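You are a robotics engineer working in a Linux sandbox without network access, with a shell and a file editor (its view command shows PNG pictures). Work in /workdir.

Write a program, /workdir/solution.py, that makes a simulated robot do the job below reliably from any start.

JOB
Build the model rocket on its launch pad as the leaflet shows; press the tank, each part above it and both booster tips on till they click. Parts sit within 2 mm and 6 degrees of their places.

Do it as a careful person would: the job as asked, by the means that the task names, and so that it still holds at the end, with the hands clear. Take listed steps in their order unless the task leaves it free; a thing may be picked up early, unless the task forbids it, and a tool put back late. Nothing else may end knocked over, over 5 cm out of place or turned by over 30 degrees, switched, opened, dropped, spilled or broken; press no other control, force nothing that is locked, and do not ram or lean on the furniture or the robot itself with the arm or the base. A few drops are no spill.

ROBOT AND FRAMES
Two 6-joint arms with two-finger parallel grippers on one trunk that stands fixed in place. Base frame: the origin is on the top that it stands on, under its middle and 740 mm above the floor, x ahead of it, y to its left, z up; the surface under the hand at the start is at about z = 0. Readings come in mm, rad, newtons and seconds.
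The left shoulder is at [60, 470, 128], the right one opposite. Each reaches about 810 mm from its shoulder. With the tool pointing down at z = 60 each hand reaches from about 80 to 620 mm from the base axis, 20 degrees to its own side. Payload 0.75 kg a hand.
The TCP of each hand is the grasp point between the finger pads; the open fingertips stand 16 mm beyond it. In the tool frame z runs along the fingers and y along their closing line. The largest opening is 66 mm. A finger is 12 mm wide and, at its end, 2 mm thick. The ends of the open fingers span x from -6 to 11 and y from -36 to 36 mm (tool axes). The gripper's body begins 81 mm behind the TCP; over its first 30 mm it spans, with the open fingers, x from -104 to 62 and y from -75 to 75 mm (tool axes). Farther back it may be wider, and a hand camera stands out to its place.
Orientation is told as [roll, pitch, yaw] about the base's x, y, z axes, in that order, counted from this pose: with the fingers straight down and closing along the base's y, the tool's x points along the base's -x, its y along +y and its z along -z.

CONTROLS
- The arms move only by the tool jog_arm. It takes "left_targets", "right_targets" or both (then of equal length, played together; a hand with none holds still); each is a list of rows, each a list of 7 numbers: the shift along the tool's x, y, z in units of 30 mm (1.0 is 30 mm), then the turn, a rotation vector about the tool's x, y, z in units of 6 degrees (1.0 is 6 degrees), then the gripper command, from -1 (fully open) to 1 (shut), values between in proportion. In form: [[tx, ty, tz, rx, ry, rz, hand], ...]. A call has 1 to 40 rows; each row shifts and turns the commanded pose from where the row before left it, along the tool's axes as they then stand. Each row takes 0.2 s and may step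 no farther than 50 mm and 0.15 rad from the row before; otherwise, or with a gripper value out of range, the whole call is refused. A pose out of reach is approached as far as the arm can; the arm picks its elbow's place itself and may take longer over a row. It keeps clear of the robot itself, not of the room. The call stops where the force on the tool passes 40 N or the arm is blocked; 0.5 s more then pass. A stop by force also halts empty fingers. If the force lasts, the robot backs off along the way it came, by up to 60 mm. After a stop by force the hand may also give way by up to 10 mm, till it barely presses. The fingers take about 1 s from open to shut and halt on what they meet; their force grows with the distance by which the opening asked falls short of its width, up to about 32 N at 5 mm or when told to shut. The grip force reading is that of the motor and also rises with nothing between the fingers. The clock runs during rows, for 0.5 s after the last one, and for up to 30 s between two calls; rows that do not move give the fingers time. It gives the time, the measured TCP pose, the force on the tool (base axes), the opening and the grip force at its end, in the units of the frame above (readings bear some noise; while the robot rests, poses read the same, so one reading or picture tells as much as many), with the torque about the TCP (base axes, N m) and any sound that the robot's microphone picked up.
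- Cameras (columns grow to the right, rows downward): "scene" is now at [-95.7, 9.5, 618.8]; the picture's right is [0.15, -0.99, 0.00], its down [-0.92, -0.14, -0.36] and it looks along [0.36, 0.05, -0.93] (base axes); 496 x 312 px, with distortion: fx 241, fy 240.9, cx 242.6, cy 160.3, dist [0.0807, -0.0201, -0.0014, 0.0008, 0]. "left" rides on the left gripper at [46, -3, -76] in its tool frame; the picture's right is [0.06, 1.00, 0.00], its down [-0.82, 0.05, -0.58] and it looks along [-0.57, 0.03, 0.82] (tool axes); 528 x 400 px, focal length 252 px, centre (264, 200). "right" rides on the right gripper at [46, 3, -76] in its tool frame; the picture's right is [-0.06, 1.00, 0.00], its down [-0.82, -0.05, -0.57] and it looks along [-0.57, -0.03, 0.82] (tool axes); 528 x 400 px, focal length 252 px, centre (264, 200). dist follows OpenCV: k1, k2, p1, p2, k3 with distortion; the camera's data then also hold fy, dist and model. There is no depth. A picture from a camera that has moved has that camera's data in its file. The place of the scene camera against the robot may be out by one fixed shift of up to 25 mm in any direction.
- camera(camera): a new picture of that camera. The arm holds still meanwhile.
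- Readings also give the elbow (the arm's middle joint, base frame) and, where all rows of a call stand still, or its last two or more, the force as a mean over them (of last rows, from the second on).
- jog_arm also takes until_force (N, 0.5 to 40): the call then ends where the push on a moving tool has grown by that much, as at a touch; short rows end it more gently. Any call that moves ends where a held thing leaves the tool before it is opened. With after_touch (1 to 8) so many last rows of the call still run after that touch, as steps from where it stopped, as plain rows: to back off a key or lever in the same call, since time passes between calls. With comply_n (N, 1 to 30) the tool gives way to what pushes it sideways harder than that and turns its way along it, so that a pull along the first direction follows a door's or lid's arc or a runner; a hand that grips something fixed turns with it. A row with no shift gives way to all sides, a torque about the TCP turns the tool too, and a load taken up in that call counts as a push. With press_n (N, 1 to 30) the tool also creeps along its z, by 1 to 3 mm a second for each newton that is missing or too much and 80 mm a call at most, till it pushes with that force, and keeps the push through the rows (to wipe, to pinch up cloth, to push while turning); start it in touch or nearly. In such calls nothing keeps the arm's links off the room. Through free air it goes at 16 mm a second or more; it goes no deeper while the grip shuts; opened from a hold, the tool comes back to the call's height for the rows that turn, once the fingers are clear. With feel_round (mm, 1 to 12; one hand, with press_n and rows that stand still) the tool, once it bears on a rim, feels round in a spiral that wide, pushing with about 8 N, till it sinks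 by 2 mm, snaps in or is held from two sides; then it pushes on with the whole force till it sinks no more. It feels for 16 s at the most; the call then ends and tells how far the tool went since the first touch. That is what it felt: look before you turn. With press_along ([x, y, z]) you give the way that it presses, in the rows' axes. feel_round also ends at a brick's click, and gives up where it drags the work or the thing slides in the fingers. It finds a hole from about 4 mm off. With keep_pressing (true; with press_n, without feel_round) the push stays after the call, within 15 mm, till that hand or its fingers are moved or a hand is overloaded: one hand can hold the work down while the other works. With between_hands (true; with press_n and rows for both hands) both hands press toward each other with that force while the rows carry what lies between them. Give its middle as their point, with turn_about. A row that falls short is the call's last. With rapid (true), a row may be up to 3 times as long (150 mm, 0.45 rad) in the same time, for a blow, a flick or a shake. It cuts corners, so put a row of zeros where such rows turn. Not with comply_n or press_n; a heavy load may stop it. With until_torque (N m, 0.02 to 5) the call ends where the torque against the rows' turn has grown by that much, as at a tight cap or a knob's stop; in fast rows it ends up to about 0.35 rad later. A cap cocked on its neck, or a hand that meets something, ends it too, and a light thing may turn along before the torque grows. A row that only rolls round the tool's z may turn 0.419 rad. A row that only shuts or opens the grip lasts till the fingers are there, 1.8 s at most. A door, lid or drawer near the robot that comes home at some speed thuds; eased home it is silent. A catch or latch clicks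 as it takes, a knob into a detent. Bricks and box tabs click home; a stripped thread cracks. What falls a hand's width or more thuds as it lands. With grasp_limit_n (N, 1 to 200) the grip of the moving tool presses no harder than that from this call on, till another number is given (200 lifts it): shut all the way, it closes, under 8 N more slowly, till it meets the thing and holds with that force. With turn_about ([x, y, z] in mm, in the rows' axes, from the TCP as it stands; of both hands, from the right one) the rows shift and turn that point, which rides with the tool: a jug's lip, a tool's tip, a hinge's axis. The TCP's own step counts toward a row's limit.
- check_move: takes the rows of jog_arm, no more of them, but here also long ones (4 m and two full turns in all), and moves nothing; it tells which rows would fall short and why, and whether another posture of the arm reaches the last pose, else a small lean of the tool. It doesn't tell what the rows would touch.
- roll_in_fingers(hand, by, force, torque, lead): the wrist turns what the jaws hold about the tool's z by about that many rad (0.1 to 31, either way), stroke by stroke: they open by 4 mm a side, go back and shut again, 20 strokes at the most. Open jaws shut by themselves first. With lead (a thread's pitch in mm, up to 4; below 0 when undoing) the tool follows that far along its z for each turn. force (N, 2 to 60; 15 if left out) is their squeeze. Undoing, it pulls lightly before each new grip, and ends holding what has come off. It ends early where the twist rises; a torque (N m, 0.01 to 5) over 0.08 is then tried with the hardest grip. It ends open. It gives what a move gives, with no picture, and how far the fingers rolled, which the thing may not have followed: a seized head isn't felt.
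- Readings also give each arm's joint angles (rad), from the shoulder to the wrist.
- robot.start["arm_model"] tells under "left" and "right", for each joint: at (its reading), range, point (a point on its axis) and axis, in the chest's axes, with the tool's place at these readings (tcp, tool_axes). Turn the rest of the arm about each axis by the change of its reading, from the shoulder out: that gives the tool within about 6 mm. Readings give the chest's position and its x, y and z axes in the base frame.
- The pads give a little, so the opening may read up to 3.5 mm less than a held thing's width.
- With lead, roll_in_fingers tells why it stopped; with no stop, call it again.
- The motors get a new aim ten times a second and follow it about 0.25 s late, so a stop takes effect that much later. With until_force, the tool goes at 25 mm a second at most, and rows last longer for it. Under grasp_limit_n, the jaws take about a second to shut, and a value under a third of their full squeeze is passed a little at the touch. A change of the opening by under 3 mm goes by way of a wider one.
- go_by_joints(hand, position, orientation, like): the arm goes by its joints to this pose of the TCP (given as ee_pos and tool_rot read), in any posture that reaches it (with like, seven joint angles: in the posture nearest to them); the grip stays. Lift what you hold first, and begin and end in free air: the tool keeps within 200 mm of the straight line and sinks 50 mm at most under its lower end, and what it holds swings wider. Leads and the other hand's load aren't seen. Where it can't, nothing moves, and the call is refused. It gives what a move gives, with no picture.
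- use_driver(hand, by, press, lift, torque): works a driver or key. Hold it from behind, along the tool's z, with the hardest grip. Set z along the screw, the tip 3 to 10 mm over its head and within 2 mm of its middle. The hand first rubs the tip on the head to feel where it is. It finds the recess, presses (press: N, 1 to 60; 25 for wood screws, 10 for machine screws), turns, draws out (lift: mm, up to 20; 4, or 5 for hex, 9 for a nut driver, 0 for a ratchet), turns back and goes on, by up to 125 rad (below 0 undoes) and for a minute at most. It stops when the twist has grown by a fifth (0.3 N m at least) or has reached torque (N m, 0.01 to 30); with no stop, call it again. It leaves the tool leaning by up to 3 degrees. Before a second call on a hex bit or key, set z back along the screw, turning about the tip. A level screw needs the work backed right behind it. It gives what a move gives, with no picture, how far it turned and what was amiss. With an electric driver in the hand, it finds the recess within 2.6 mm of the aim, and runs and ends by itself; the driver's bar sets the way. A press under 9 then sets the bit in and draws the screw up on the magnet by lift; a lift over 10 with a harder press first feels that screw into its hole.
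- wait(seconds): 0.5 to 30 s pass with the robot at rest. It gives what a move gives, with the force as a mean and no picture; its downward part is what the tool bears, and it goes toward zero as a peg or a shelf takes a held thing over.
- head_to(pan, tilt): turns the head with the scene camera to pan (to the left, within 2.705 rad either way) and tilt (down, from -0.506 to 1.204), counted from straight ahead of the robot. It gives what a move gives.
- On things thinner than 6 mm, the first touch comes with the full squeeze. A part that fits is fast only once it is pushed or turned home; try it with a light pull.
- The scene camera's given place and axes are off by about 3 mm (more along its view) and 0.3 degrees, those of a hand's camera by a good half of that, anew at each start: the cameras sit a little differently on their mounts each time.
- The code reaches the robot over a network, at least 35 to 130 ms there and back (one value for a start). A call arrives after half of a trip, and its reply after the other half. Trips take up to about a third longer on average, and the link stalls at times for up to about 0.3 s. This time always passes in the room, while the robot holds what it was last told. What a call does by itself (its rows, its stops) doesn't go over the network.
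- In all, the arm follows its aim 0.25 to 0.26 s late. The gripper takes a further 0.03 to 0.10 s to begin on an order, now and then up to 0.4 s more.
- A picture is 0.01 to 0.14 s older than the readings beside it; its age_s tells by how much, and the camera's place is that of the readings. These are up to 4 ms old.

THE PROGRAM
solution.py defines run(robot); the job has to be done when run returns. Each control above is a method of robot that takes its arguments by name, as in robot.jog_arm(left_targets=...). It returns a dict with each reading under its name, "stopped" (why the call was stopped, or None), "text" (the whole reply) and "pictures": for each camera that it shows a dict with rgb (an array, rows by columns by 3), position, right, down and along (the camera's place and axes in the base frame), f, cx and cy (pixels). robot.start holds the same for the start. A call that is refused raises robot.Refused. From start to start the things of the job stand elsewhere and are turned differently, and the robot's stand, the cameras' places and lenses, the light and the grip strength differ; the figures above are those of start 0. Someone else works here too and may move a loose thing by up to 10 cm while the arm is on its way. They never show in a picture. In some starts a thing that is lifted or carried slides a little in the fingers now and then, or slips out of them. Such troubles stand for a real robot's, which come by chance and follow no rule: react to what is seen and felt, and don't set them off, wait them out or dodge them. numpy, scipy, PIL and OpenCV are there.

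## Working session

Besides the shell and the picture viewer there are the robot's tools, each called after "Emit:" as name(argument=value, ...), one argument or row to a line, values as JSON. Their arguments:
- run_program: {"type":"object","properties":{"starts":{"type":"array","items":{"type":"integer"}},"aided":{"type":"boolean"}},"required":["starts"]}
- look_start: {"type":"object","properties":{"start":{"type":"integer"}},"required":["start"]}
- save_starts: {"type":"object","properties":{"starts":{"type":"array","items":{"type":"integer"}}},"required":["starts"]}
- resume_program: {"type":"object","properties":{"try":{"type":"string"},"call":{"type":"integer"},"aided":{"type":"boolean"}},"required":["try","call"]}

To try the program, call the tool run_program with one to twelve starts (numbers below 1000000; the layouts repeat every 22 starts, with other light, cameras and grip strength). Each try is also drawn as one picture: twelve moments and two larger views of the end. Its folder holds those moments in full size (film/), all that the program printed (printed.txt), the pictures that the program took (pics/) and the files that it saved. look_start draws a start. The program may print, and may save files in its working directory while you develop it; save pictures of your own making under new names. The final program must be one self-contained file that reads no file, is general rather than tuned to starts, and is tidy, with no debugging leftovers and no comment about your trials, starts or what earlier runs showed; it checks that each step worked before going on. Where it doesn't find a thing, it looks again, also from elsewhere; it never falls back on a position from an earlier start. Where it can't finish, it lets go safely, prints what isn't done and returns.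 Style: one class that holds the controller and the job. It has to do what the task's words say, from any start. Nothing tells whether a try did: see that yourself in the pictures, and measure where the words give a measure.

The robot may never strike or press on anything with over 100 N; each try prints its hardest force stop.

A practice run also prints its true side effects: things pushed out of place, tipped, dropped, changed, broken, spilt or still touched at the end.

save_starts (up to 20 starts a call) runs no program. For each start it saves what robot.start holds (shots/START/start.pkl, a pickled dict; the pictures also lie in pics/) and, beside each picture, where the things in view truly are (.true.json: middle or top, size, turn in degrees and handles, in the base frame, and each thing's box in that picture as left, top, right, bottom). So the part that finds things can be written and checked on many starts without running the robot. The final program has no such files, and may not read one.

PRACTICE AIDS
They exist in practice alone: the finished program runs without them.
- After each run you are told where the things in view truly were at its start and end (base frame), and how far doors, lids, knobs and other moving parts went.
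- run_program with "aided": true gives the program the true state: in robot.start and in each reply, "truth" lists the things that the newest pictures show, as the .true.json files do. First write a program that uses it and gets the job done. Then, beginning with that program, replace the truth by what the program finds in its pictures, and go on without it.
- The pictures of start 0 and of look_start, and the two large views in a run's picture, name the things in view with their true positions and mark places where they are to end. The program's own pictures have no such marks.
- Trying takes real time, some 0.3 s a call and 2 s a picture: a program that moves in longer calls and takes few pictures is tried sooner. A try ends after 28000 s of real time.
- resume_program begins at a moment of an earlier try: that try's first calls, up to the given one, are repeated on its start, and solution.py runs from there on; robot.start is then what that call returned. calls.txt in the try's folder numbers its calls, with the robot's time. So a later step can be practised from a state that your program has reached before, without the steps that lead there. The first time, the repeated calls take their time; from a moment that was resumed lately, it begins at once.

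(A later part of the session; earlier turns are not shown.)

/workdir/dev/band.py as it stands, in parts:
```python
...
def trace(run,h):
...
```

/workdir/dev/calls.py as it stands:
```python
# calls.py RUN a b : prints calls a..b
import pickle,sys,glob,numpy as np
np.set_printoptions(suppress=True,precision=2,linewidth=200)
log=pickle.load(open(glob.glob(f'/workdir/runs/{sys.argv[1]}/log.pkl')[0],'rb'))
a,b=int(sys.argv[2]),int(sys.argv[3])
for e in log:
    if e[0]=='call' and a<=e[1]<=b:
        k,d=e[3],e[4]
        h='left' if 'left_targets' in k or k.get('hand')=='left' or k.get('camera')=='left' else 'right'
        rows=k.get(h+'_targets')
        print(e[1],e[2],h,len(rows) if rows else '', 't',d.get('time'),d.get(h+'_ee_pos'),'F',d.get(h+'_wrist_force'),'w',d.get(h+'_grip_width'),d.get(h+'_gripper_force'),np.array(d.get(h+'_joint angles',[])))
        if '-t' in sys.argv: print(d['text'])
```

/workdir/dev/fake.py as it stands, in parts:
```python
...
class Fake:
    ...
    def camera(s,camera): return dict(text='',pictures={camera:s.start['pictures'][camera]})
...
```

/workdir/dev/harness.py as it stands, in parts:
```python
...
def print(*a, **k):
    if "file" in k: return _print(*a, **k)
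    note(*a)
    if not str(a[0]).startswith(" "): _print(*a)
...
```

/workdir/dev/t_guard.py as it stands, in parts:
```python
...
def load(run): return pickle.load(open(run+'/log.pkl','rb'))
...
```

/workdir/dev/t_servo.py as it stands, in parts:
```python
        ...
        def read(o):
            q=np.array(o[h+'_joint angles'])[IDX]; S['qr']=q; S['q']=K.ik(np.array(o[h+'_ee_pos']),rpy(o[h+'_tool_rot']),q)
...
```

```bash
cd /workdir/dev; python calls.py 026_start67 428 460; sed -n '/step 10 adapter/,/step 11/p' ../runs/026_start67/trace.txt | cut -c1-220
```

```text
428 jog_arm right 17 t 600.4 [88.1, 20.9, 176.4] F [-1.4, -13.0, -4.0] w 49.5 32.9 [ 1.54  0.47  0.    1.08 -0.07  1.57 -0.33]
429 camera right  t None None F None w None None []
430 jog_arm right 5 t 602.9 [155.1, 28.8, 179.0] F [-3.0, -14.6, -5.3] w 49.5 33.2 [ 1.41  0.53  0.    0.97 -0.07  1.61 -0.46]
431 jog_arm right 2 t 604.0 [153.8, 30.5, 163.3] F [1.6, 2.2, 3.0] w 49.5 32.7 [ 1.41  0.53  0.    1.02 -0.07  1.56 -0.46]
432 camera right  t None None F None w None None []
433 jog_arm right 2 t 605.7 [153.1, 30.4, 163.6] F [3.0, 16.7, 2.5] w 49.5 32.4 [ 1.41  0.52  0.    1.03 -0.07  1.55 -0.45]
434 jog_arm right 2 t 606.8 [152.5, 28.3, 160.4] F [-1.4, -7.4, -0.6] w 49.5 32.5 [ 1.41  0.52  0.    1.04 -0.07  1.55 -0.46]
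435 jog_arm right 2 t 607.8 [153.0, 29.8, 160.5] F [-3.3, -14.3, -3.6] w 49.5 32.9 [ 1.41  0.53  0.    1.03 -0.07  1.56 -0.46]
436 jog_arm right 2 t 608.9 [153.8, 30.4, 160.2] F [2.6, 14.9, 1.7] w 49.5 32.6 [ 1.41  0.53  0.    1.03 -0.07  1.55 -0.46]
437 jog_arm right 2 t 609.9 [153.7, 29.2, 159.6] F [3.6, 15.6, 2.1] w 49.5 33.0 [ 1.41  0.52  0.    1.04 -0.07  1.54 -0.46]
438 jog_arm right 2 t 611.0 [153.7, 28.5, 155.6] F [2.4, 16.5, 2.0] w 49.5 32.9 [ 1.41  0.52  0.    1.06 -0.07  1.53 -0.45]
439 jog_arm right 2 t 612.0 [152.1, 29.8, 156.0] F [-1.9, -10.9, -2.3] w 49.5 32.7 [ 1.41  0.52  0.    1.06 -0.07  1.52 -0.46]
440 jog_arm right 2 t 613.0 [152.9, 28.5, 155.9] F [-2.6, -13.6, -3.0] w 49.5 33.4 [ 1.41  0.53  0.    1.06 -0.07  1.54 -0.46]
441 jog_arm right 2 t 614.1 [153.0, 28.8, 155.8] F [0.2, 1.8, 2.9] w 49.5 32.6 [ 1.41  0.53  0.    1.05 -0.07  1.54 -0.46]
442 jog_arm right 2 t 615.1 [152.8, 28.2, 154.1] F [-0.1, -4.5, 2.6] w 49.5 32.6 [ 1.41  0.53  0.    1.05 -0.07  1.54 -0.46]
443 jog_arm right 2 t 616.1 [152.5, 28.3, 152.6] F [0.1, -4.6, 5.0] w 49.5 32.5 [ 1.41  0.53  0.    1.06 -0.07  1.53 -0.46]
444 jog_arm right 2 t 617.1 [152.7, 28.2, 151.6] F [-0.5, -2.4, 8.0] w 49.5 32.7 [ 1.41  0.53  0.    1.06 -0.07  1.54 -0.46]
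445 jog_arm right 2 t 618.2 [152.8, 28.7, 147.9] F [0.5, 0.0, 10.7] w 49.5 32.4 [ 1.41  0.54  0.    1.06 -0.07  1.53 -0.46]
446 jog_arm right 2 t 619.2 [153.0, 28.7, 147.8] F [1.0, 2.9, 15.7] w 49.5 32.5 [ 1.41  0.54  0.    1.06 -0.06  1.53 -0.46]
447 jog_arm right 2 t 620.3 [153.0, 29.0, 147.7] F [-0.4, 4.9, -1.4] w 49.5 32.8 [ 1.41  0.54  0.    1.06 -0.06  1.53 -0.46]
448 jog_arm right 2 t 621.5 [151.5, 29.1, 147.5] F [-0.3, 3.0, -0.5] w 64.2 0.0 [ 1.41  0.54  0.    1.06 -0.06  1.53 -0.46]
449 jog_arm right 4 t 622.9 [148.9, 30.0, 193.6] F [-2.7, -13.9, -5.7] w 64.5 0.1 [ 1.41  0.55  0.    0.89 -0.05  1.69 -0.46]
450 go_by_joints right  t 623.8 [149.5, 30.1, 195.7] F [1.5, 6.7, 2.7] w 64.5 0.1 [ 1.41  0.55  0.    0.88 -0.05  1.69 -0.46]
451 jog_arm right 2 t 624.8 [149.8, 30.6, 195.4] F [0.7, 3.2, 1.1] w 64.5 0.4 [ 1.41  0.55  0.    0.89 -0.05  1.69 -0.46]
453 jog_arm right 22 t 630.2 [298.8, -475.2, 235.1] F [6.1, 0.8, 3.6] w 64.5 0.0 [ 0.02 -0.41  0.    1.95 -0.05  1.58 -0.06]
454 camera right  t None None F None w None None []
456 jog_arm right 12 t 633.9 [251.9, -247.2, 135.1] F [-0.1, 0.7, 3.2] w 64.5 0.0 [ 0.89 -0.17  0.    2.08 -0.05  1.22  0.02]
457 camera right  t None None F None w None None []
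458 jog_arm right 2 t 636.0 [252.3, -247.8, 133.6] F [0.6, 0.1, 3.2] w 58.4 0.1 [ 0.89 -0.17  0.    2.08 -0.05  1.22  0.02]
460 jog_arm right 6 t 638.0 [275.1, -214.5, 74.8] F [1.0, 0.0, 2.9] w 58.4 0.1 [ 0.9  -0.06  0.    2.19 -0.07  0.81  0.04]
[410 t574] ==== step 10 adapter cpu 83
[413 t580] plan adapter right cost 0.2 at [  27. -289.    0.] lean 0  0.2s
[416 t585]   locate r adapter True [  22.2 -286.3   15.3] tilt 0 az 0 yaw 0 moved 5.9 inn [-5.2  2.4 -3.7 -0.3 -0.1  0.3] 0.81/199/1.00 best 0.81 0.2s
[420 t589]   locate r adapter True [  22.6 -286.5   15.3] tilt 0 az 0 yaw -1 moved 0.5 inn [-0.2 -1.1 -0.1 -0.6  0.2 -1.9] 0.76/165/1.00 best 0.76 0.2s
[421 t591]   settle 2.5 1 [0.  1.6 0.7] bias [ 0. -2.  3.  0. -1.  0.]
[422 t592]   settle 1.5 1 [-0.7 -1.3  0.8] bias [-3.  4. -0.  0. -1. -4.]
[423 t592]   locate r adapter True [  22.5 -286.4   15.3] tilt 0 az 0 yaw -2 moved 0.2 inn [-0.1 -0.4  0.2 -0.2 -0.  -0.2] 0.78/166/1.00 best 0.78 0.2s
[429 t600]   grip adapter True w 49.5 hold [-0.9 -1.6  0.3] axis [-0.6 -0.7] chg [ 0.2 -0.1 -0. ] [-0.2  0.3  0. ] 0.75/153/1.00 0.74/153/1.00
[429 t600]   locate r pad True [156.9  18.8  73.9] tilt 0 az -0 yaw -93 moved 0.9 inn [ 1.   1.9  0.2  0.1  0.2 -0.2] 0.72/354/0.98 best 0.72 0.3s
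[431 t604]   settle 1.5 1 [ 0.5  0.3 -1.6] bias [ 0. -1. -2.  0.  2. -0.]
[432 t604]   grip adapter True w 49.5 hold [-1.  -1.6  0.3] axis [-0.5 -0.7] chg [-0.  0.  0.] [-0.1 -0.1  0. ] 0.73/150/1.00 0.73/149/1.00
[432 t604]   locate r pad True [156.9  18.6  73.9] tilt 0 az -0 yaw -93 moved 0.2 inn [-0.3 -0.6  1.2 -0.1  0.2  0.1] 0.76/315/1.00 best 0.76 0.2s
[432 t604]  enter adapter [0. 0. 0.]
[435 t608]   settle 0.8 3 [-0.2  0.1 -0.6] bias [-1. -1. -1.  1.  2. -1.]
[436 t609]   ins adapter 0 [ 0.5  0.7 11.6] [0.1 0.  0.1] [2.6, 14.9, 1.7]
[437 t610]   ins adapter 0 [ 0.4 -0.5 11. ] [-0.1  0.  -0.1] [3.6, 15.6, 2.1]
[438 t611]   ins adapter 0 [ 0.4 -1.2  7. ] [-0.1  0.1 -0.2] [2.4, 16.5, 2.0]
[439 t612]   ins adapter 0 [-1.1  0.3  7.3] [0.3 0.  0.3] [-1.9, -10.9, -2.3]
[440 t613]   ins adapter 0 [-0.3 -1.2  7.3] [-0.3 -0.1  0.2] [-2.6, -13.6, -3.0]
[442 t615]   ins adapter 10 [-0.5 -1.6  5.6] [-0.6 -0.   0.1] [-0.1, -4.5, 2.6]
[443 t616]   ins adapter 14 [-0.9 -1.5  4.1] [-0.6  0.2  0.1] [0.1, -4.6, 5.0]
[444 t617]   ins adapter 18 [-0.7 -1.6  3.1] [-0.7  0.3  0.1] [-0.5, -2.4, 8.0]
[445 t618] ! jog_arm None ['heard: snap']
[447 t620]   ins adapter 0 [-0.4 -0.8 -0.7] [-0.9  0.4  0.1] [-0.4, 4.9, -1.4]
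[447 t620]  click adapter True -0.7
[451 t625] ==== step 11 upper stage cpu 87
```

View /workdir/runs/026_start67/film.png

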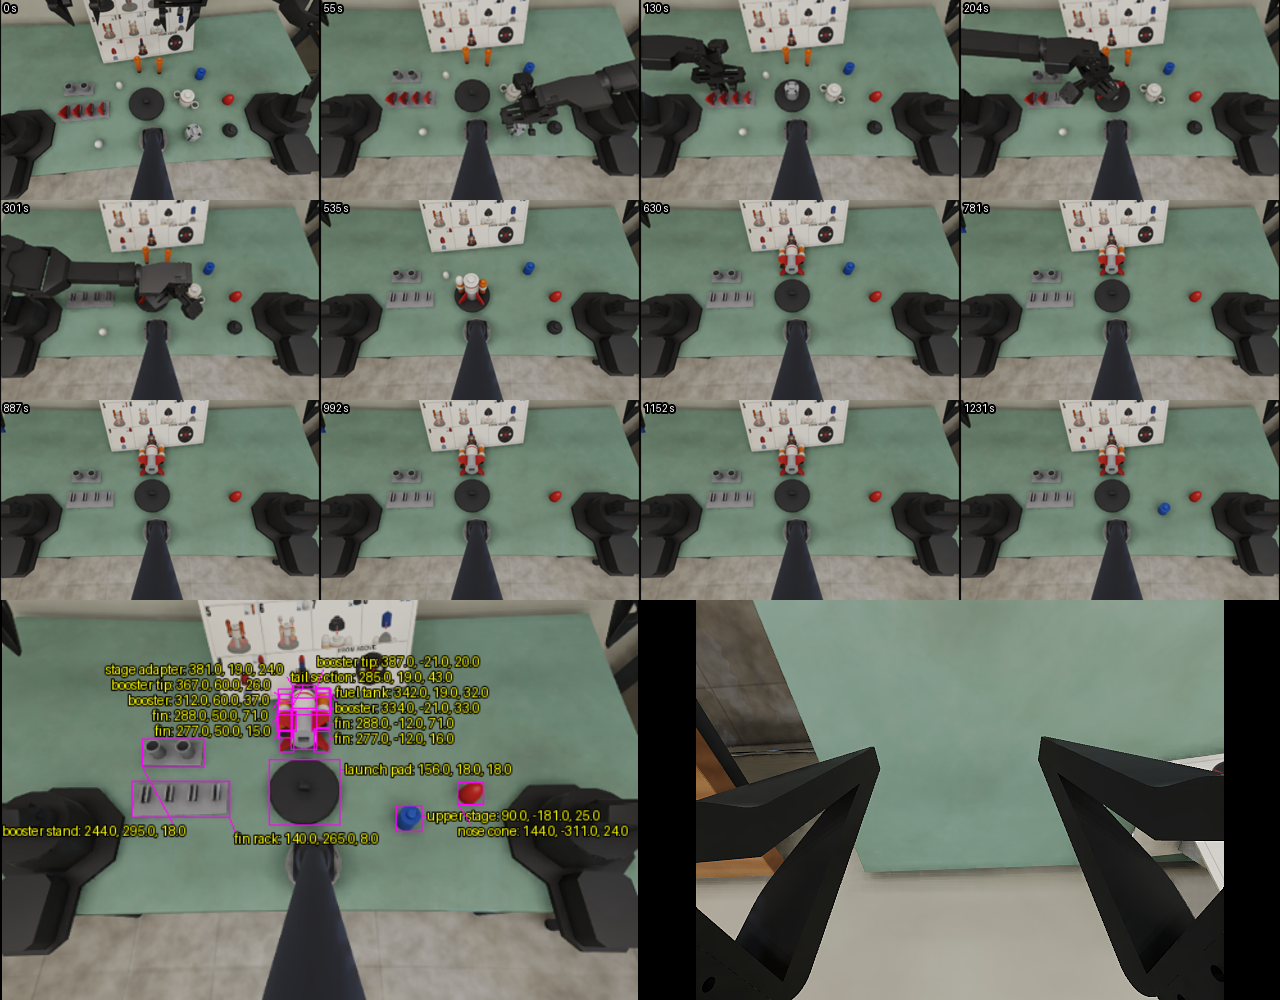

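```bash
cd /workdir; sed -n '443,456p' runs/026_start67/calls.txt | cut -c1-200; cat > solution.py <<'EOF'
def run(robot):
    def show(tag, r):
        print(tag, r.get("right_ee_pos"), r.get("right_grip_width"))
        for t in r.get("truth", []):
            if t["name"] in ("stage adapter", "fuel tank", "tail section", "launch pad"):
                print("   ", t["name"], t["centre"], t.get("tilt"), t.get("yaw"))
    show("start", robot.start)
    show("hand", robot.camera(camera="right"))
    show("scene", robot.camera(camera="scene"))
EOF
cd dev; cat > t_release.py <<'EOF'
import pickle,glob,numpy as np,re
np.set_printoptions(suppress=True,precision=1,linewidth=200)
for run in sorted(glob.glob('/workdir/runs/02[0-6]_*')):
    try: log=pickle.load(open(run+'/log.pkl','rb')); tr=open(run+'/trace.txt').read()
    except Exception: continue
    calls={e[1]:e for e in log if e[0]=='call'}
    for m in re.finditer(r'\[(\d+) t\d+\]  click (adapter) True (\S+)',tr):
        n=int(m[1]); e=calls[n]; h='left' if 'left_targets' in e[3] else 'right'
        p=lambda k: np.array(calls[k][4][h+'_ee_pos'])
        g=re.findall(r'grip adapter True w (\S+) hold (\[.*?\]) axis (\[.*?\])',tr[:m.start()])[-1]
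        lean=re.findall(r'plan adapter \w+ cost \S+ at .*? lean (\S+)',tr[:m.start()])[-1]
        print(run[-13:],h[0],'lean',lean,'h',m[3],g,'open',p(n+1)-p(n),'lift',p(n+2)-p(n),[calls[k][4][h+'_grip_width'] for k in (n,n+1,n+2,n+4) if k in calls])
EOF
python t_release.py
```

```text
443 616.1 s jog_arm
444 617.1 s jog_arm
445 618.2 s jog_arm
446 619.2 s jog_arm
447 620.3 s jog_arm
448 621.5 s jog_arm
449 622.9 s jog_arm
450 623.8 s go_by_joints
451 624.8 s jog_arm
452 625.1 s check_move
453 630.2 s jog_arm
454 630.4 s camera
455 630.9 s check_move
456 633.9 s jog_arm
s/021_start45 r lean 0 h -0.8 ('50.4', '[ 0.5 -0.1 -0.5]', '[-0.2 -0.5]') open [ 0.1 -1.   0.5] lift [ 0.3 -1.3 45.1] [50.4, 64.4, 64.4, 64.4]
s/021_start47 r lean 0 h -0.8 ('50.1', '[ 0.   0.7 -1.4]', '[-0.2 -0.3]') open [-0.6  0.1  0. ] lift [-1.3 -0.5 44.5] [50.1, 64.5, 64.5, 64.5]
s/021_start52 l lean 10 h -0.9 ('50.9', '[-0.2 -0.2  0.1]', '[-10.3  -0.6]') open [-0.6  1.2  0.1] lift [-3.1  2.1 46. ] [50.9, 64.0, 64.0, 64.0]
s/021_start53 r lean 0 h -0.6 ('49.4', '[-0.3 -1.6 -0.7]', '[-0.6  0. ]') open [-0.6  0.3  0.1] lift [-1.1 -0.6 43.2] [49.4, 64.6, 64.6, 64.6]
s/021_start57 r lean 20 h 0.4 ('51.2', '[ 0.  -1.4 -1. ]', '[-20.2  -0.3]') open [0.  0.3 0.2] lift [ 0.4 -0.2 43.2] [51.2, 64.2, 64.2, 64.2]
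s/021_start58 r lean 10 h -1.5 ('50.1', '[-0.9  1.9 -0.7]', '[-10.6   0.1]') open [-0.2 -0.7  0. ] lift [-0.3 -0.9 44.7] [50.1, 63.9, 63.9, 63.9]
s/021_start59 l lean 0 h -2.4 ('50.3', '[ 0.5 -0.5  0.2]', '[-1.4 -0.9]') open [0.2 0.1 0.1] lift [ 0.5  0.9 44.7] [50.3, 64.2, 64.2, 64.2]
s/021_start60 r lean 0 h -0.5 ('51.1', '[ 2.  -0.5  1.2]', '[-10.6  -0.4]') open [ 0.  -0.4  0.1] lift [ 0.7 -2.4 42.7] [51.1, 63.8, 63.8, 63.8]
s/021_start66 r lean 0 h -1.2 ('50.5', '[-0.8 -0.7 -1.5]', '[-0.6  0. ]') open [ 0.7 -0.7 -0.1] lift [ 0.2 -1.4 44.2] [50.5, 64.7, 64.7, 64.7]
s/021_start70 r lean 10 h -0.7 ('49.5', '[ 3.9 -0.8  6.8]', '[-11.5  -0.8]') open [ 0.2 -0.3 -0.3] lift [ 0.1 -2.  40.7] [49.2, 64.1, 64.1, 64.1]
s/021_start72 r lean 0 h -0.8 ('50.5', '[ 0.3 -2.5 -0.2]', '[-0.3 -0.1]') open [-0.2  0.   0. ] lift [-1.3 -1.8 42. ] [50.5, 63.7, 63.7, 63.7]
s/022_start56 r lean 0 h -1.1 ('49.6', '[ 0.3  0.3 -1.7]', '[-0.8  0.4]') open [ 0.3  0.4 -0.2] lift [ 1.  -0.4 42.3] [49.6, 63.3, 63.5, 63.5]
s/023_start46 r lean 0 h -1.3 ('50.9', '[-0.2 -0.5 -0.3]', '[-0.2 -0.2]') open [0. 0. 0.] lift [-0.5 -2.7 44.4] [50.9, 64.8, 64.8, 64.8]
s/023_start49 r lean 0 h -1.1 ('51.1', '[-0.   2.4 -0.7]', '[ 0.4 -0. ]') open [ 0.2  0.7 -0.3] lift [-0.8 -0.5 45.5] [50.8, 63.7, 63.7, 63.7]
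s/023_start54 l lean 0 h -0.5 ('50.8', '[-0.5  1.7 -0.5]', '[-0.9  0.6]') open [ 0.6  1.  -0.2] lift [ 2.   1.5 42.3] [50.8, 63.8, 63.8, 63.8]
s/023_start55 l lean 0 h -0.6 ('49.3', '[ 1.  -0.2 -0.1]', '[-0.   0.2]') open [0.  0.9 0. ] lift [-0.2  2.9 45.7] [49.3, 64.4, 64.4, 64.4]
s/023_start61 r lean 0 h 0.1 ('49.6', '[ 0.8 -1.  -0.7]', '[-0.5 -0.1]') open [-0.3  0.   0. ] lift [ 0.3 -2.4 43.5] [49.5, 63.6, 63.6, 63.6]
s/023_start62 r lean 0 h -1.0 ('50.9', '[ 0.5 -2.4 -1. ]', '[-0.8 -0.9]') open [-0.2 -1.2  0.2] lift [-0.2 -1.8 44.7] [50.9, 64.5, 64.5, 64.5]
s/023_start63 l lean 10 h -1.2 ('50.6', '[-0.5 -1.3 -2.2]', '[-10.3  -0.4]') open [ 0.5 -0.1 -0.9] lift [-0.6  0.8 46.8] [50.6, 63.8, 63.8, 63.8]
s/023_start75 r lean 0 h -0.5 ('50.9', '[ 0.5  0.2 -0.5]', '[-0.6  0. ]') open [ 0.2 -0.5  0.1] lift [-0.5 -1.9 45.1] [50.9, 63.5, 63.5, 63.5]
s/023_start78 r lean 0 h -0.7 ('50.1', '[ 0.9 -0.2 -1.7]', '[-0.8  0.1]') open [ 0.6 -0.5  0.1] lift [ 0.9 -2.2 41.7] [50.1, 64.1, 64.1, 64.1]
s/023_start80 r lean 0 h -1.2 ('50.7', '[-0.5  1.3  2. ]', '[-0.3  0.2]') open [0.2 0.1 0.1] lift [-0.6  0.2 44.5] [50.7, 63.8, 63.8, 63.8]
s/023_start94 r lean 0 h 0.0 ('50.4', '[ 0.7  0.1 -0.6]', '[-0.2 -0.1]') open [-0.5  0.   0.1] lift [-0.8 -0.8 45.4] [50.4, 64.0, 64.0, 64.0]
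s/024_start35 r lean 20 h 0.5 ('50.8', '[ 0.8 -1.2 -0.2]', '[-20.5   0.1]') open [0.  0.1 0.1] lift [ 0.1 -1.4 43.2] [50.5, 63.4, 63.4, 63.4]
s/025_start35 r lean 20 h -2.7 ('50.8', '[ 0.6 -1.4 -0.5]', '[-20.7  -0.2]') open [0.  0.3 0.2] lift [ 0.4 -1.  43. ] [50.8, 64.1, 64.1, 64.1]
s/026_start67 r lean 0 h -0.7 ('49.5', '[-1.  -1.6  0.3]', '[-0.5 -0.7]') open [-1.5  0.1 -0.2] lift [-4.1  1.  45.9] [49.5, 64.2, 64.5, 64.5]
s/026_start68 r lean 0 h -0.9 ('50.3', '[-0.2 -1.   0.9]', '[-0.8  0.4]') open [-0.8  0.   0.1] lift [-1.8 -2.7 42.9] [50.3, 64.0, 64.0, 64.0]
s/026_start69 r lean 0 h -0.6 ('49.7', '[ 0.1 -0.6 -0.8]', '[-0.7 -0.2]') open [ 0.7 -0.2  0.1] lift [ 0.7 -0.6 44.3] [49.7, 63.9, 63.9, 63.9]
s/026_start73 l lean 10 h 0.8 ('50.7', '[ 0.5 -1.4 -0.1]', '[-10.3  -0.4]') open [0.4 0.3 0.1] lift [-0.3  2.5 45.3] [50.7, 64.6, 64.6, 64.6]
s/026_start74 l lean 0 h -1.2 ('50.9', '[-0.3 -2.   0.2]', '[-0.3  0. ]') open [ 0.1 -0.6 -0.6] lift [-1.4 -0.7 43.9] [50.8, 64.0, 64.0, 64.0]
s/026_start79 r lean 20 h 0.4 ('50.9', '[ 0.9 -0.2 -0.1]', '[-20.4  -0.2]') open [-0.5  0.4  0.4] lift [ 0.4  0.4 46. ] [50.9, 63.8, 63.8, 63.8]
s/026_start81 l lean 0 h -1.4 ('50.4', '[ 0.6  0.6 -0.9]', '[-0.8  0. ]') open [0.2 0.  0.1] lift [-0.1 -0.9 44.5] [50.4, 64.3, 64.3, 64.3]
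s/026_start82 r lean 10 h -0.4 ('50.9', '[-0.   0.2 -0.4]', '[-9.7 -0.4]') open [ 0.1 -0.1  0. ] lift [ 0.  -2.4 43.8] [50.9, 64.0, 64.0, 64.0]
s/026_start83 r lean 0 h -0.2 ('50.2', '[-0.2  1.1  0. ]', '[-0.4 -0.5]') open [-0.3 -0.7  0.2] lift [ 0.3 -2.7 45.4] [50.2, 64.5, 64.5, 64.5]
s/026_start88 l lean 10 h -0.2 ('50.0', '[-0.1 -1.2 -2.4]', '[-11.    0.1]') open [-0.6  1.1  0.2] lift [-1.2  2.9 43.6] [50.0, 64.2, 64.2, 64.2]
s/026_start92 r lean 10 h -0.8 ('49.7', '[0.6 0.7 0.6]', '[-11.5  -0. ]') open [ 0.   0.4 -0.3] lift [-0.6 -2.3 40.2] [49.7, 63.6, 63.6, 63.6]
```

Emit:
resume_program(
  try="026_start67",
  call=451,
  aided=true,
)

```text
start 67: the program ran to its end; ended at 626 s after 2 calls; force stops 0; side effects: none; picture: runs/027_start67/film.png
truly, at the start (base frame, mm): launch pad middle [156.0, 17.0, 18.0], turned -93.0 degrees; tail section middle [15.0, -143.0, 36.0], turned 9.0 degrees; fin middle [140.0, 329.0, 32.0], turned 2.0 degrees; fin middle [141.0, 283.0, 32.0], turned 2.0 degrees; fin middle [143.0, 237.0, 32.0], turned 2.0 degrees; fin middle [144.0, 191.0, 32.0], turned 2.0 degrees; booster middle [305.0, -47.0, 48.0], turned 129.0 degrees; booster middle [319.0, 42.0, 48.0], turned -60.0 degrees; fuel tank middle [155.0, -143.0, 34.0], turned 51.0 degrees; booster tip middle [248.0, 129.0, 15.0], turned -23.0 degrees; booster tip middle [8.0, 199.0, 15.0], turned 144.0 degrees; stage adapter middle [22.0, -290.0, 16.0], turned 90.0 degrees; upper stage middle [270.0, -221.0, 25.0], turned 9.0 degrees; nose cone middle [144.0, -311.0, 24.0], turned -69.0 degrees; leaflet middle [487.0, 3.0, 133.0], turned -84.0 degrees; booster stand middle [244.0, 295.0, 18.0], turned -90.0 degrees
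truly, at the end (base frame, mm): launch pad middle [156.0, 17.0, 18.0], turned -93.0 degrees; tail section middle [156.0, 17.0, 52.0], turned 87.0 degrees; fin middle [125.0, -11.0, 49.0], turned -138.0 degrees; fin middle [242.0, 80.0, 4.0], turned 126.0 degrees; fin middle [184.0, -14.0, 49.0], turned -48.0 degrees; fin middle [128.0, 48.0, 49.0], turned 132.0 degrees; booster middle [154.0, -23.0, 78.0], turned 145.0 degrees; booster middle [158.0, 57.0, 78.0], turned -84.0 degrees; fuel tank middle [156.0, 17.0, 110.0], turned -93.0 degrees; booster tip middle [154.0, -23.0, 133.0], turned -39.0 degrees; booster tip middle [158.0, 57.0, 134.0], turned 174.0 degrees; stage adapter middle [156.0, 17.0, 150.0], turned 90.0 degrees; upper stage middle [270.0, -221.0, 25.0], turned 9.0 degrees; nose cone middle [144.0, -311.0, 24.0], turned -69.0 degrees; booster stand middle [244.0, 295.0, 18.0], turned -90.0 degrees; fin rack middle [140.0, 265.0, 8.0], turned -88.0 degrees
start [151.1, 30.1, 193.4] 64.3
    launch pad [156.0, 17.0, 18.0] 0 -93.0
    tail section [156.0, 17.0, 52.0] 0 87.0
    fuel tank [156.0, 17.0, 110.0] 0 -93.0
    stage adapter [156.0, 17.0, 150.0] 0 90.0
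hand None None
    launch pad [156.0, 17.0, 18.0] 0 -93.0
    tail section [156.0, 17.0, 52.0] 0 87.0
    fuel tank [156.0, 17.0, 110.0] 0 -93.0
    stage adapter [156.0, 17.0, 150.0] 0 90.0
scene None None
    launch pad [156.0, 17.0, 18.0] 0 -93.0
    tail section [156.0, 17.0, 52.0] 0 87.0
    fuel tank [156.0, 17.0, 110.0] 0 -93.0
    stage adapter [156.0, 17.0, 150.0] 0 90.0
```

```bash
cd /workdir/dev; sed -n '/step 10 adapter/,$p' ../runs/026_start102/trace.txt | cut -c1-200 | head -90; grep -n "vacated\|Setback" ../runs/026_start67/trace.txt | head
```

```text
[469 t624] ==== step 10 adapter cpu 90
[472 t629] plan adapter right cost 0.5 at [ 228. -286.    0.] lean 0  0.4s
[475 t633]   locate r adapter True [ 232.9 -285.6   15.5] tilt 0 az 0 yaw 0 moved 5.4 inn [ 5.4  0.4 -0.5 -0.2  0.3  0. ] 0.74/182/1.00 best 0.74 0.2s
[479 t636]   locate r adapter True [ 232.9 -285.8   15.5] tilt 0 az 0 yaw 0 moved 0.2 inn [-0.7 -1.   1.  -0.3  0.2  0.9] 0.82/181/1.00 best 0.82 0.2s
[480 t638]   settle 2.5 1 [1.4 0.1 1.1] bias [ 0.  0.  2.  3. -1. -2.]
[481 t639]   settle 1.5 1 [ 0.4 -0.6 -0.8] bias [ 0.  0.  0.  4.  2. -0.]
[482 t639]   locate r adapter True [ 233.  -285.8   15.6] tilt 0 az 0 yaw 1 moved 0.1 inn [-0.  -0.2  0.6 -0.2  0.   0.9] 0.77/164/1.00 best 0.77 0.2s
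[488 t647]   grip adapter True w 50.2 hold [-0.1 -0.8 -1.7] axis [-0.6  0.1] chg [ 0.4  0.2 -0.1] [-0.   0.5  0. ] 0.78/157/1.00 0.78/157/1.00
[488 t647]   locate r pad True [221.1  -0.3  74.2] tilt 0 az 0 yaw 38 moved 0.3 inn [ 0.3  0.7 -0.6  0.1  0.  -0. ] 0.78/401/0.99 best 0.78 0.4s
[490 t651]   settle 1.5 1 [-0.4  0.6 -1.1] bias [-1.  0. -3. -0.  4.  0.]
[491 t651]   grip adapter True w 50.2 hold [-0.1 -0.9 -1.6] axis [-0.6  0.1] chg [-0.  -0.   0.1] [-0.1  0.   0. ] 0.78/158/1.00 0.78/158/1.00
[491 t651]   locate r pad True [221.   -0.4  74.2] tilt 0 az 0 yaw 38 moved 0.2 inn [-0.4 -0.2  0.3  0.1  0.1  0.1] 0.78/418/1.00 best 0.78 0.3s
[491 t651]  enter adapter [0. 0. 0.]
[495 t655]   settle 0.8 4 [ 0.6 -0.1  0.6] bias [ 1. -0.  0. -1.  1. -1.]
[496 t656]   ins adapter 0 [ 0.5 -0.6 10. ] [-0.2 -0.   0.1] [-0.6, -2.1, 1.9]
[497 t657]   ins adapter 0 [-0.   0.4  6. ] [-0.1 -0.2  0.1] [3.8, 10.2, 2.5]
[498 t658]   ins adapter 0 [-0.4  1.   6.2] [ 0.2 -0.1 -0.1] [5.5, 16.5, 3.0]
[499 t659]   ins adapter 0 [-0.1  0.5  6.2] [ 0.1  0.  -0.1] [5.1, 14.9, 2.3]
[501 t661]   ins adapter 10 [-0.3 -0.2  5.2] [-0.   0.1 -0.1] [-2.4, -6.9, 2.4]
[502 t662]   ins adapter 14 [-0.5 -0.1  3.8] [-0.2  0.1 -0.1] [-2.2, -4.7, 6.0]
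[503 t663]   ins adapter 18 [-0.2  0.   0.7] [-0.4  0.2 -0.1] [0.1, -1.1, 8.5]
[504 t664]   ins adapter 23 [-0.2 -0.2 -0.9] [-0.6  0.2 -0.1] [0.1, 1.1, 13.6]
[505 t665]   ins adapter 28 [-0.2 -0.1 -0.9] [-0.3  0.2 -0.1] [3.3, 9.5, 22.1]
[506 t666]   ins adapter 33 [-0.2 -0.2 -1. ] [-0.3  0.3 -0.2] [1.8, 5.2, 24.7]
[507 t667]   ins adapter 0 [-0.5 -0.1 -1. ] [-0.2  0.2 -0.2] [4.5, 13.0, 4.8]
[507 t667]  click adapter False -1.0
[508 t667]   grip adapter True w 50.2 hold [-0.2 -0.8 -1.7] axis [-1.1  0.1] chg [ 0.  0. -0.] [0.  0.5 0. ] 0.80/162/1.00 0.80/162/1.00
[508 t667]   ins adapter 0 [-0.5 -0.1 -1. ] [-0.6  0.3 -0.2] [4.5, 13.0, 4.8]
[510 t670]   settle 1.2 1 [-0.4 -0.4  0.1] bias [-0. -1.  4.  1. -3.  0.]
[513 t674]   ins adapter 10 [ 0.6  0.1 15.6] [ 1.7 -0.6  0.1] [0.7, 1.7, 8.1]
[514 t675]   ins adapter 0 [ 0.   0.3 15.4] [ 1.8 -0.7  0.2] [4.1, 12.9, 6.1]
[514 t675]  click adapter False 15.4
[515 t675]   grip adapter True w 20.5 hold [-0.  -0.8 16.7] axis [-3.6 -1. ] chg [ 0.5  0.2 16.7] [-1.1  2.6  0.3] 0.35/53/0.85 0.80/114/1.00 0.81/113/1.00 0.80/114/1.00 0.81/114/1.00 0.80/113/1.00
[515 t675]   ins adapter 0 [ 0.   0.7 -1.2] [-0.6  0.7 -0.1] [4.1, 12.9, 6.1]
[517 t678]   settle 1.2 1 [0.1 0.4 0.7] bias [-0. -2.  6.  1. -3. -2.]
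[520 t682]   ins adapter 10 [-3.2  1.7 15.9] [ 1.7 -0.6 -0.1] [4.2, 8.7, 12.4]
[521 t683]   ins adapter 0 [-3.2  1.7 15.9] [ 1.7 -0.6 -0.1] [1.9, 4.8, -0.4]
[521 t683]  click adapter False 15.9
[522 t683]   grip adapter True w 20.5 hold [ 2.3 -1.  16.6] axis [-5.9 -0.5] chg [ 2.7 -0.3 16.6] [ 0.5  2.2 -0.3] 0.35/48/0.68 0.80/117/1.00 0.79/117/1.00 0.79/117/1.00 0.39/48/1.00 0.41/75/1.00
[522 t683]   ins adapter 0 [-2.7  0.5 -0.8] [-0.6 -0.8  0.1] [1.9, 4.8, -0.4]
[527 t689]   settle 1.2 4 [-0.4  0.2 -0.1] bias [-3. -1.  3. -1. -3. -3.]
[530 t692]   ins adapter 10 [0.5 1.  3.2] [0.2 0.  0.2] [-0.1, 1.3, 7.7]
[531 t693]   ins adapter 14 [0.4 0.8 3.2] [0.2 0.  0.2] [-0.6, 0.3, 9.5]
[532 t694]   ins adapter 18 [0.5 0.8 3.2] [0.2 0.  0.2] [0.5, 2.4, 16.9]
[533 t695]   ins adapter 23 [0.5 0.9 3.1] [ 0.3 -0.   0.2] [2.0, 7.6, 21.9]
[534 t696]   ins adapter 28 [0.5 0.8 3.2] [0.2 0.  0.2] [-3.1, -4.8, 20.9]
[535 t697]   ins adapter 33 [0.5 0.8 3.1] [ 0.2 -0.   0.3] [0.4, 1.5, 28.8]
[536 t698]   ins adapter 0 [0.3 0.9 3.1] [ 0.4 -0.1  0.3] [-0.2, 1.4, -1.0]
[536 t698]  click adapter False 3.1
[542 t704]   settle 1.5 4 [ 0.8  0.4 -1.6] bias [  4. -13.   4.   4.  -6.   1.]
[543 t704]   grip adapter True w 46.7 hold [ 1.3 -2.7  6.7] axis [-6.8 -7.2] chg [ 1.5 -0.3  6.6] [-6.5  1.1  2.2] 0.49/94/1.00 0.74/146/1.00 0.74/145/1.00 0.74/145/1.00 0.74/146/1.00 0.74/143/1.00
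[543 t704]   locate r pad True [220.8  -1.7  74.2] tilt 0 az 0 yaw 39 moved 1.3 inn [-1.2 -0.1  4.8  0.2  0.9  1.1] 0.70/301/0.99 best 0.70 0.3s
[543 t704]  enter adapter [0. 0. 0.]
[546 t709] ! jog_arm stopped in row 2 (right hand): the held thing left the tool; the commanded pose is now the measured one ['stopped in row 2 (right hand): the held thing left the tool; the commande
[547 t709] Setback: the right arm stopped short.
[553 t720]   grip adapter True w 21.0 hold [ 2.2  1.2 18.7] axis [-6.8 -8.9] chg [ 1.   4.2 12. ] [-1.4  0.3  2.3] 0.43/62/1.00 0.77/115/1.00 0.78/115/1.00 0.77/115/1.00 0.78/115/1.00 0.73/109/1.00
[553 t720]   locate r pad False [220.8  -1.7  74.2] tilt 0 az 0 yaw 39 moved 0.0 inn None 24 29 30 30 30 28 30 29 29 30  3.4s
[556 t726]   grip adapter True w 21.0 hold [ 2.2  1.1 18.9] axis [-7.2 -9. ] chg [ 0.1 -0.   0.1] [-0.1  0.4 -0.1] 0.73/108/1.00 0.73/108/1.00
[556 t726]   locate r pad False [220.8  -1.7  74.2] tilt 0 az 0 yaw 39 moved 0.0 inn None 0.28/169/0.70  0.8s
[559 t729]   grip adapter True w 21.0 hold [ 2.1  1.2 19.2] axis [-7.1 -9.3] chg [-0.2  0.2  0.3] [-0.3 -0.1  0.2] 0.72/107/1.00 0.72/107/1.00
[559 t729]   locate r pad False [220.8  -1.7  74.2] tilt 0 az 0 yaw 39 moved 0.0 inn None 0.34/248/0.81  0.6s
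[562 t732]   grip adapter True w 21.0 hold [ 2.1  1.3 19.3] axis [-7.1 -9.4] chg [-0.   0.   0.1] [-0.1  0.   0.1] 0.73/108/1.00 0.73/109/1.00
[562 t732]   locate r pad False [220.8  -1.7  74.2] tilt 0 az 0 yaw 39 moved 0.0 inn None 0.24/137/0.71  0.6s
[565 t736]   grip adapter True w 21.0 hold [ 2.2  1.1 18.9] axis [-7.3 -8.9] chg [ 0.2 -0.3 -0.3] [ 0.5  0.1 -0.4] 0.72/106/1.00 0.71/106/1.00
[565 t736]   locate r pad False [220.8  -1.7  74.2] tilt 0 az 0 yaw 39 moved 0.0 inn None 0.28/165/0.68  0.6s
[565 t736] Setback: the launch pad is not to be seen.
[568 t742]  seek pad lost [221.  -2.  74.] -> [ 59. 472.  74.] yaw 39
[568 t742]  set_down adapter
[569 t742]   grip adapter True w 21.0 hold [ 1.9  1.3 19.4] axis [-6.5 -8.9] chg [-0.5  0.2  0.5] [-0.  -0.7  0.3] 0.80/117/1.00 0.80/116/1.00
[569 t742]  landing tilt 0 lean 7
[571 t752] ! jog_arm stopped in row 29 (right hand): the force on the tool passed its limit at 50 N (the readings are from after the stop); the commanded pose is now the measured one ['stopped in row 
[572 t753] Setback: the right arm stopped short.
[575 t759]  set_down adapter
[576 t759]   grip adapter True w 21.0 hold [ 2.2  1.4 19.5] axis [-7.7 -9.2] chg [0.5 0.2 0. ] [-0.3  1.2 -0.2] 0.78/114/1.00 0.78/114/1.00
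[576 t759]  landing tilt 0 lean 8
[578 t769] ! jog_arm stopped in row 30 (right hand): the force on the tool passed its limit at 48 N (the readings are from after the stop); the commanded pose is now the measured one ['stopped in row 
[579 t770] ! go_by_joints stopped (right hand): the held thing left the tool; the commanded pose is now the measured one ['stopped (right hand): the held thing left the tool; the commanded pose is now
[579 t770] Setback: the right arm stopped short.
[583 t779]  seek adapter lost [ 281. -468.   16.] -> [128. 101.  16.] yaw 0
[583 t779] plan adapter left cost 39.0 at [128. 101.   0.] lean 0  3.2s
[586 t787]   locate l adapter False [128.3 100.8  15.5] tilt 0 az 0 yaw 0 moved 0.0 inn None 34 21 24 40 16 22 23 24 21 23 25 19 21 22 20 27 20 28 21 49 29 25 27 25 27 25 27 25 27  3.6s
[589 t793]   locate l adapter False [128.3 100.8  15.5] tilt 0 az 0 yaw 0 moved 0.0 inn None 38 00 00 21 33 23 00 27 00 00 20 00 26 00 00 00 22 23 00 32 00 33 25 33 29 33 31 32 30  2.8s
[592 t800]   locate l adapter False [128.3 100.8  15.5] tilt 0 az 0 yaw 0 moved 0.0 inn None 42 43 43 35 34 41 53 37 38 39 39 45 29 40 49 39 33 40 39 36 36 48 41 48 41 48 41 48 41  4.9s
[595 t810]   locate l adapter False [128.3 100.8  15.5] tilt 0 az 0 yaw 0 moved 0.0 inn None 40 40 00 24 39 43 49 42 28 42 41 47 45 46 43 48 23 23 44 27 45 42 45 42 45 42 45 42  4.1s
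[595 t810] Setback: the adapter is not to be seen.
[598 t820]  seek adapter lost [128. 101.  16.] -> [290.   0.  16.] yaw 0
[598 t820] plan adapter left cost 39.1 at [290.   0.   0.] lean 0  3.2s
[601 t829]   locate l adapter False [290.    0.   15.5] tilt 0 az 0 yaw 0 moved 0.0 inn None 25 41 00 29 00 31 00 00 29 28 00 00 00 00 00 00 00 00  2.2s
[604 t833]   locate l adapter False [290.    0.   15.5] tilt 0 az 0 yaw 0 moved 0.0 inn None 27 23 23 21 26 28 24 29 29 29 34 36 32 35 30 28 31 27 28 26 20 20 21 20 20 20 21 20  4.5s
[607 t842]   locate l adapter False [290.    0.   15.5] tilt 0 az 0 yaw 0 moved 0.0 inn None 16 00 17 00 00 00 18 00 00 15 00 00 00 00 00 00 13 00 00 00 00 11 11 12 11 12 11 12 12  2.1s
308:[482 t665] Setback: the launch pad is not to be seen.
314:[495 t698] Setback: the upper stage needs another grip to reach its seat.
335:[532 t744] Setback: the left arm stopped short.
348:[554 t771] Setback: the left arm stopped short.
361:[576 t797] Setback: the left arm stopped short.
374:[598 t824] Setback: the left arm stopped short.
387:[620 t850] Setback: the left arm stopped short.
400:[642 t877] Setback: the left arm stopped short.
413:[664 t903] Setback: the left arm stopped short.
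426:[686 t929] Setback: the left arm stopped short.
```

```bash
cd /workdir; cat src/b_shapes.py | sed -n '95,249p'
```

```text
            rows[:, heights] += offset[2]
            getattr(whole, field).extend(rows)
        whole.hulls += [hull @ inverse(frame) for hull in shape.hulls]
        whole.patches += [(colour, apply(frame, points)) for colour, points in shape.patches]
    return finished(whole)


def pad_shape():
    shape = new_shape()
    add_lathe(shape, [(72, 0), (72, 11.2), (68.1, 15.8)], "black")
    add_key(shape, "black", 15.8, 32.4, 35.2)
    return finished(shape)


def tail_shape():
    shape = new_shape()
    add_lathe(shape, [(26, 0), (26, 60)], "grey", smooth=True)
    rim = [point for point in circle(26, 60, 64) if abs(point[0] * point[1]) < 328]
    shape.points += rim
    shape.tangents += list(np.cross(UP, rim))
    add_key(shape, "grey", 60, 69.5, 71.8)
    half = [(25.85, 2.82), (21.95, 2.82), (21.95, 5.35), (16.55, 5.35)]
    slot = [(x, y, 60) for x, y in half] + [(x, -y, 60) for x, y in half[::-1]]
    mouth = [slot[0], (25.85, 2.82, 6), (25.85, -2.82, 6), slot[-1]]
    for quarter in range(4):
        for outline in (slot, mouth):
            add_edges(shape, apply(upright(yaw=(45 + 90 * quarter) * DEG), outline))
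    return finished(shape)


def tank_shape():
    shape = new_shape()
    add_lathe(shape, [(26, 0), (26, 57.8)], "white")
    add_circles(shape, [(26, 44.2), (26, 50)])
    shape.patches.append(("red", np.vstack([circle(25, z, 6) for z in (44, 50)])))
    add_peg(shape, "white", 11.6, 57.8, 65.7, 67)
    for x in (RING, -RING):
        add_lathe(shape, [(14.5, 9.3), (14.5, 23.3)], "white", x, bore=11.4)
        add_circles(shape, [(11.6, 9.3), (11.3, 23.3)], x)
    return finished(shape)


def stage_shape(colour, profile, peg_radius, socket):
    shape = new_shape()
    add_circles(shape, [(socket, 0)])
    add_lathe(shape, profile, colour)
    top = profile[-1][1]
    add_peg(shape, colour, peg_radius, top, top + 7.8, top + 9)
    return finished(shape)


def cone_shape(colour, radius, skirt, height, socket):
    """A dome on a short skirt; its outline is sampled finely, as views from above need that."""
    shape = new_shape()
    rise = np.linspace(0, 0.999, 240)
    radii, heights = radius * np.sqrt(1 - rise ** 2), skirt + rise * (height - skirt)
    add_lathe(shape, [(radius, 0), *zip(radii[::34], heights[::34])], colour, smooth=True)
    shape.walls = [wall for wall in shape.walls if wall[3] < skirt]
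    shape.walls += [(0, 0, *wall) for wall in zip(radii, heights, np.gradient(radii, heights))]
    add_circles(shape, [(socket, 0)])
    return finished(shape)


def booster_shape():
    shape = new_shape()
    add_lathe(shape, [(8.5, 0), (6, 9.6)], "black", smooth=True)
    add_lathe(shape, [(8.2, 9.6), (10.8, 13), (10.8, 70.3)], "orange")
    add_lathe(shape, [(13.5, 70.3), (13.5, 87.7)], "orange")
    add_peg(shape, "orange", 6.85, 87.7, 94.5, 96)
    return finished(shape)


def fin_shape():
    """The origin lies under the back of the bar, and x runs along the blade."""
    shape = new_shape()
    bar = [[(inset, 5 - inset, z), (inset, inset - 5, z), (4.6 - inset, inset - 5, z),
            (4.6 - inset, 5 - inset, z)] for inset, z in ((0, 54), (0, 2), (1.3, 0))]
    add_block(shape, sum(bar, []), "red")
    for level in bar:
        add_edges(shape, [level[3], *level[:3]])
    for upright_edge in zip(bar[0], bar[1]):
        add_edges(shape, upright_edge)
    faces = [[(4.6, 2 * y, 54), (4.6, y, 54), (11.1, y, 54), (49.9, y, 17.8), (49.9, y, 2), (4.6, y, 2)]
             for y in (2.5, -2.5)]
    soles = [[(48.6, y, 0), (4.6, y, 0)] for y in (1.2, -1.2)]
    add_block(shape, faces[0][1:] + faces[1][1:] + soles[0] + soles[1], "red")
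    for outline in faces + soles + list(zip(faces[0][2:4], faces[1][2:4])):
        add_edges(shape, outline)
    return finished(shape)


def rack_shape():
    shape = new_shape()
    add_block(shape, rectangle(35, 92, 0) + rectangle(35, 92, 5), "grey")
    add_edges(shape, rectangle(35, 92, 5), closed=True)
    return finished(shape)


def stand_shape():
    shape = new_shape()
    add_block(shape, rectangle(60, 28, 0) + rectangle(60, 28, 5), "grey")
    for x in (30, -30):
        add_lathe(shape, [(15, 5), (15, 35)], "grey", x)
    return finished(shape)


def leaflet_shape():
    """The origin lies under the middle of the front edge, and x runs to the back."""
    shape = new_shape()
    add_block(shape, [(x, y, z) for x, z in ((0, 0), (96.5, 265), (193, 0)) for y in (210, -210)], "white")
    return finished(shape)


def leaflet_foot_shape():
    """The leaflet's lowest strip with the table round it, by which it is found."""
    shape = new_shape()
    add_block(shape, [(x, y, z) for x in (-25, 18) for y in (245, -245) for z in (-1, 0)], "table")
    add_block(shape, [(x, y, z) for x, z in ((0, 0), (18, 0), (9, 25)) for y in (210, -210)], "pale")
    return finished(shape)


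def finger_corners(opening, side):
    """Corners of a finger's cross-sections from its end to its root, in the tool frame."""
    sections = (((0.5, 10.5), (0, 2.5), 14), ((-21, 21), (4, 24), -40),
                ((-23, 30), (2.5, 29), -48), ((-25, 32), (2.5, 35), -78))
    return [np.array([(x, side * (opening / 2 + y), z) for x in xs for y in ys]) for xs, ys, z in sections]


def fingers_shape(opening):
    shape = new_shape()
    for side in (1, -1):
        sections = finger_corners(opening, side)
        for pair in zip(sections, sections[1:]):
            add_block(shape, np.vstack(pair), "black")
    return finished(shape)


SHAPES = {
    "pad": pad_shape(),
    "tail": tail_shape(),
    "fin": fin_shape(),
    "tank": tank_shape(),
    "booster": booster_shape(),
    "tip": cone_shape("white", 13.5, 8.5, 30, 7.5),
    "adapter": stage_shape("black", [(26, 0), (26, 10), (19, 22)], 11.1, 12.3),
    "upper stage": stage_shape("blue", [(19, 0), (19, 40)], 9, 11.8),
    "nose": cone_shape("red", 19, 10.5, 48, 9.7),
    "rack": rack_shape(),
    "stand": stand_shape(),
    "leaflet": leaflet_shape(),
}
LEAFLET_FOOT = leaflet_foot_shape()
RACK_PLACES = [shift((-24.5, y, 5)) for y in (-69, -23, 23, 69)]
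```

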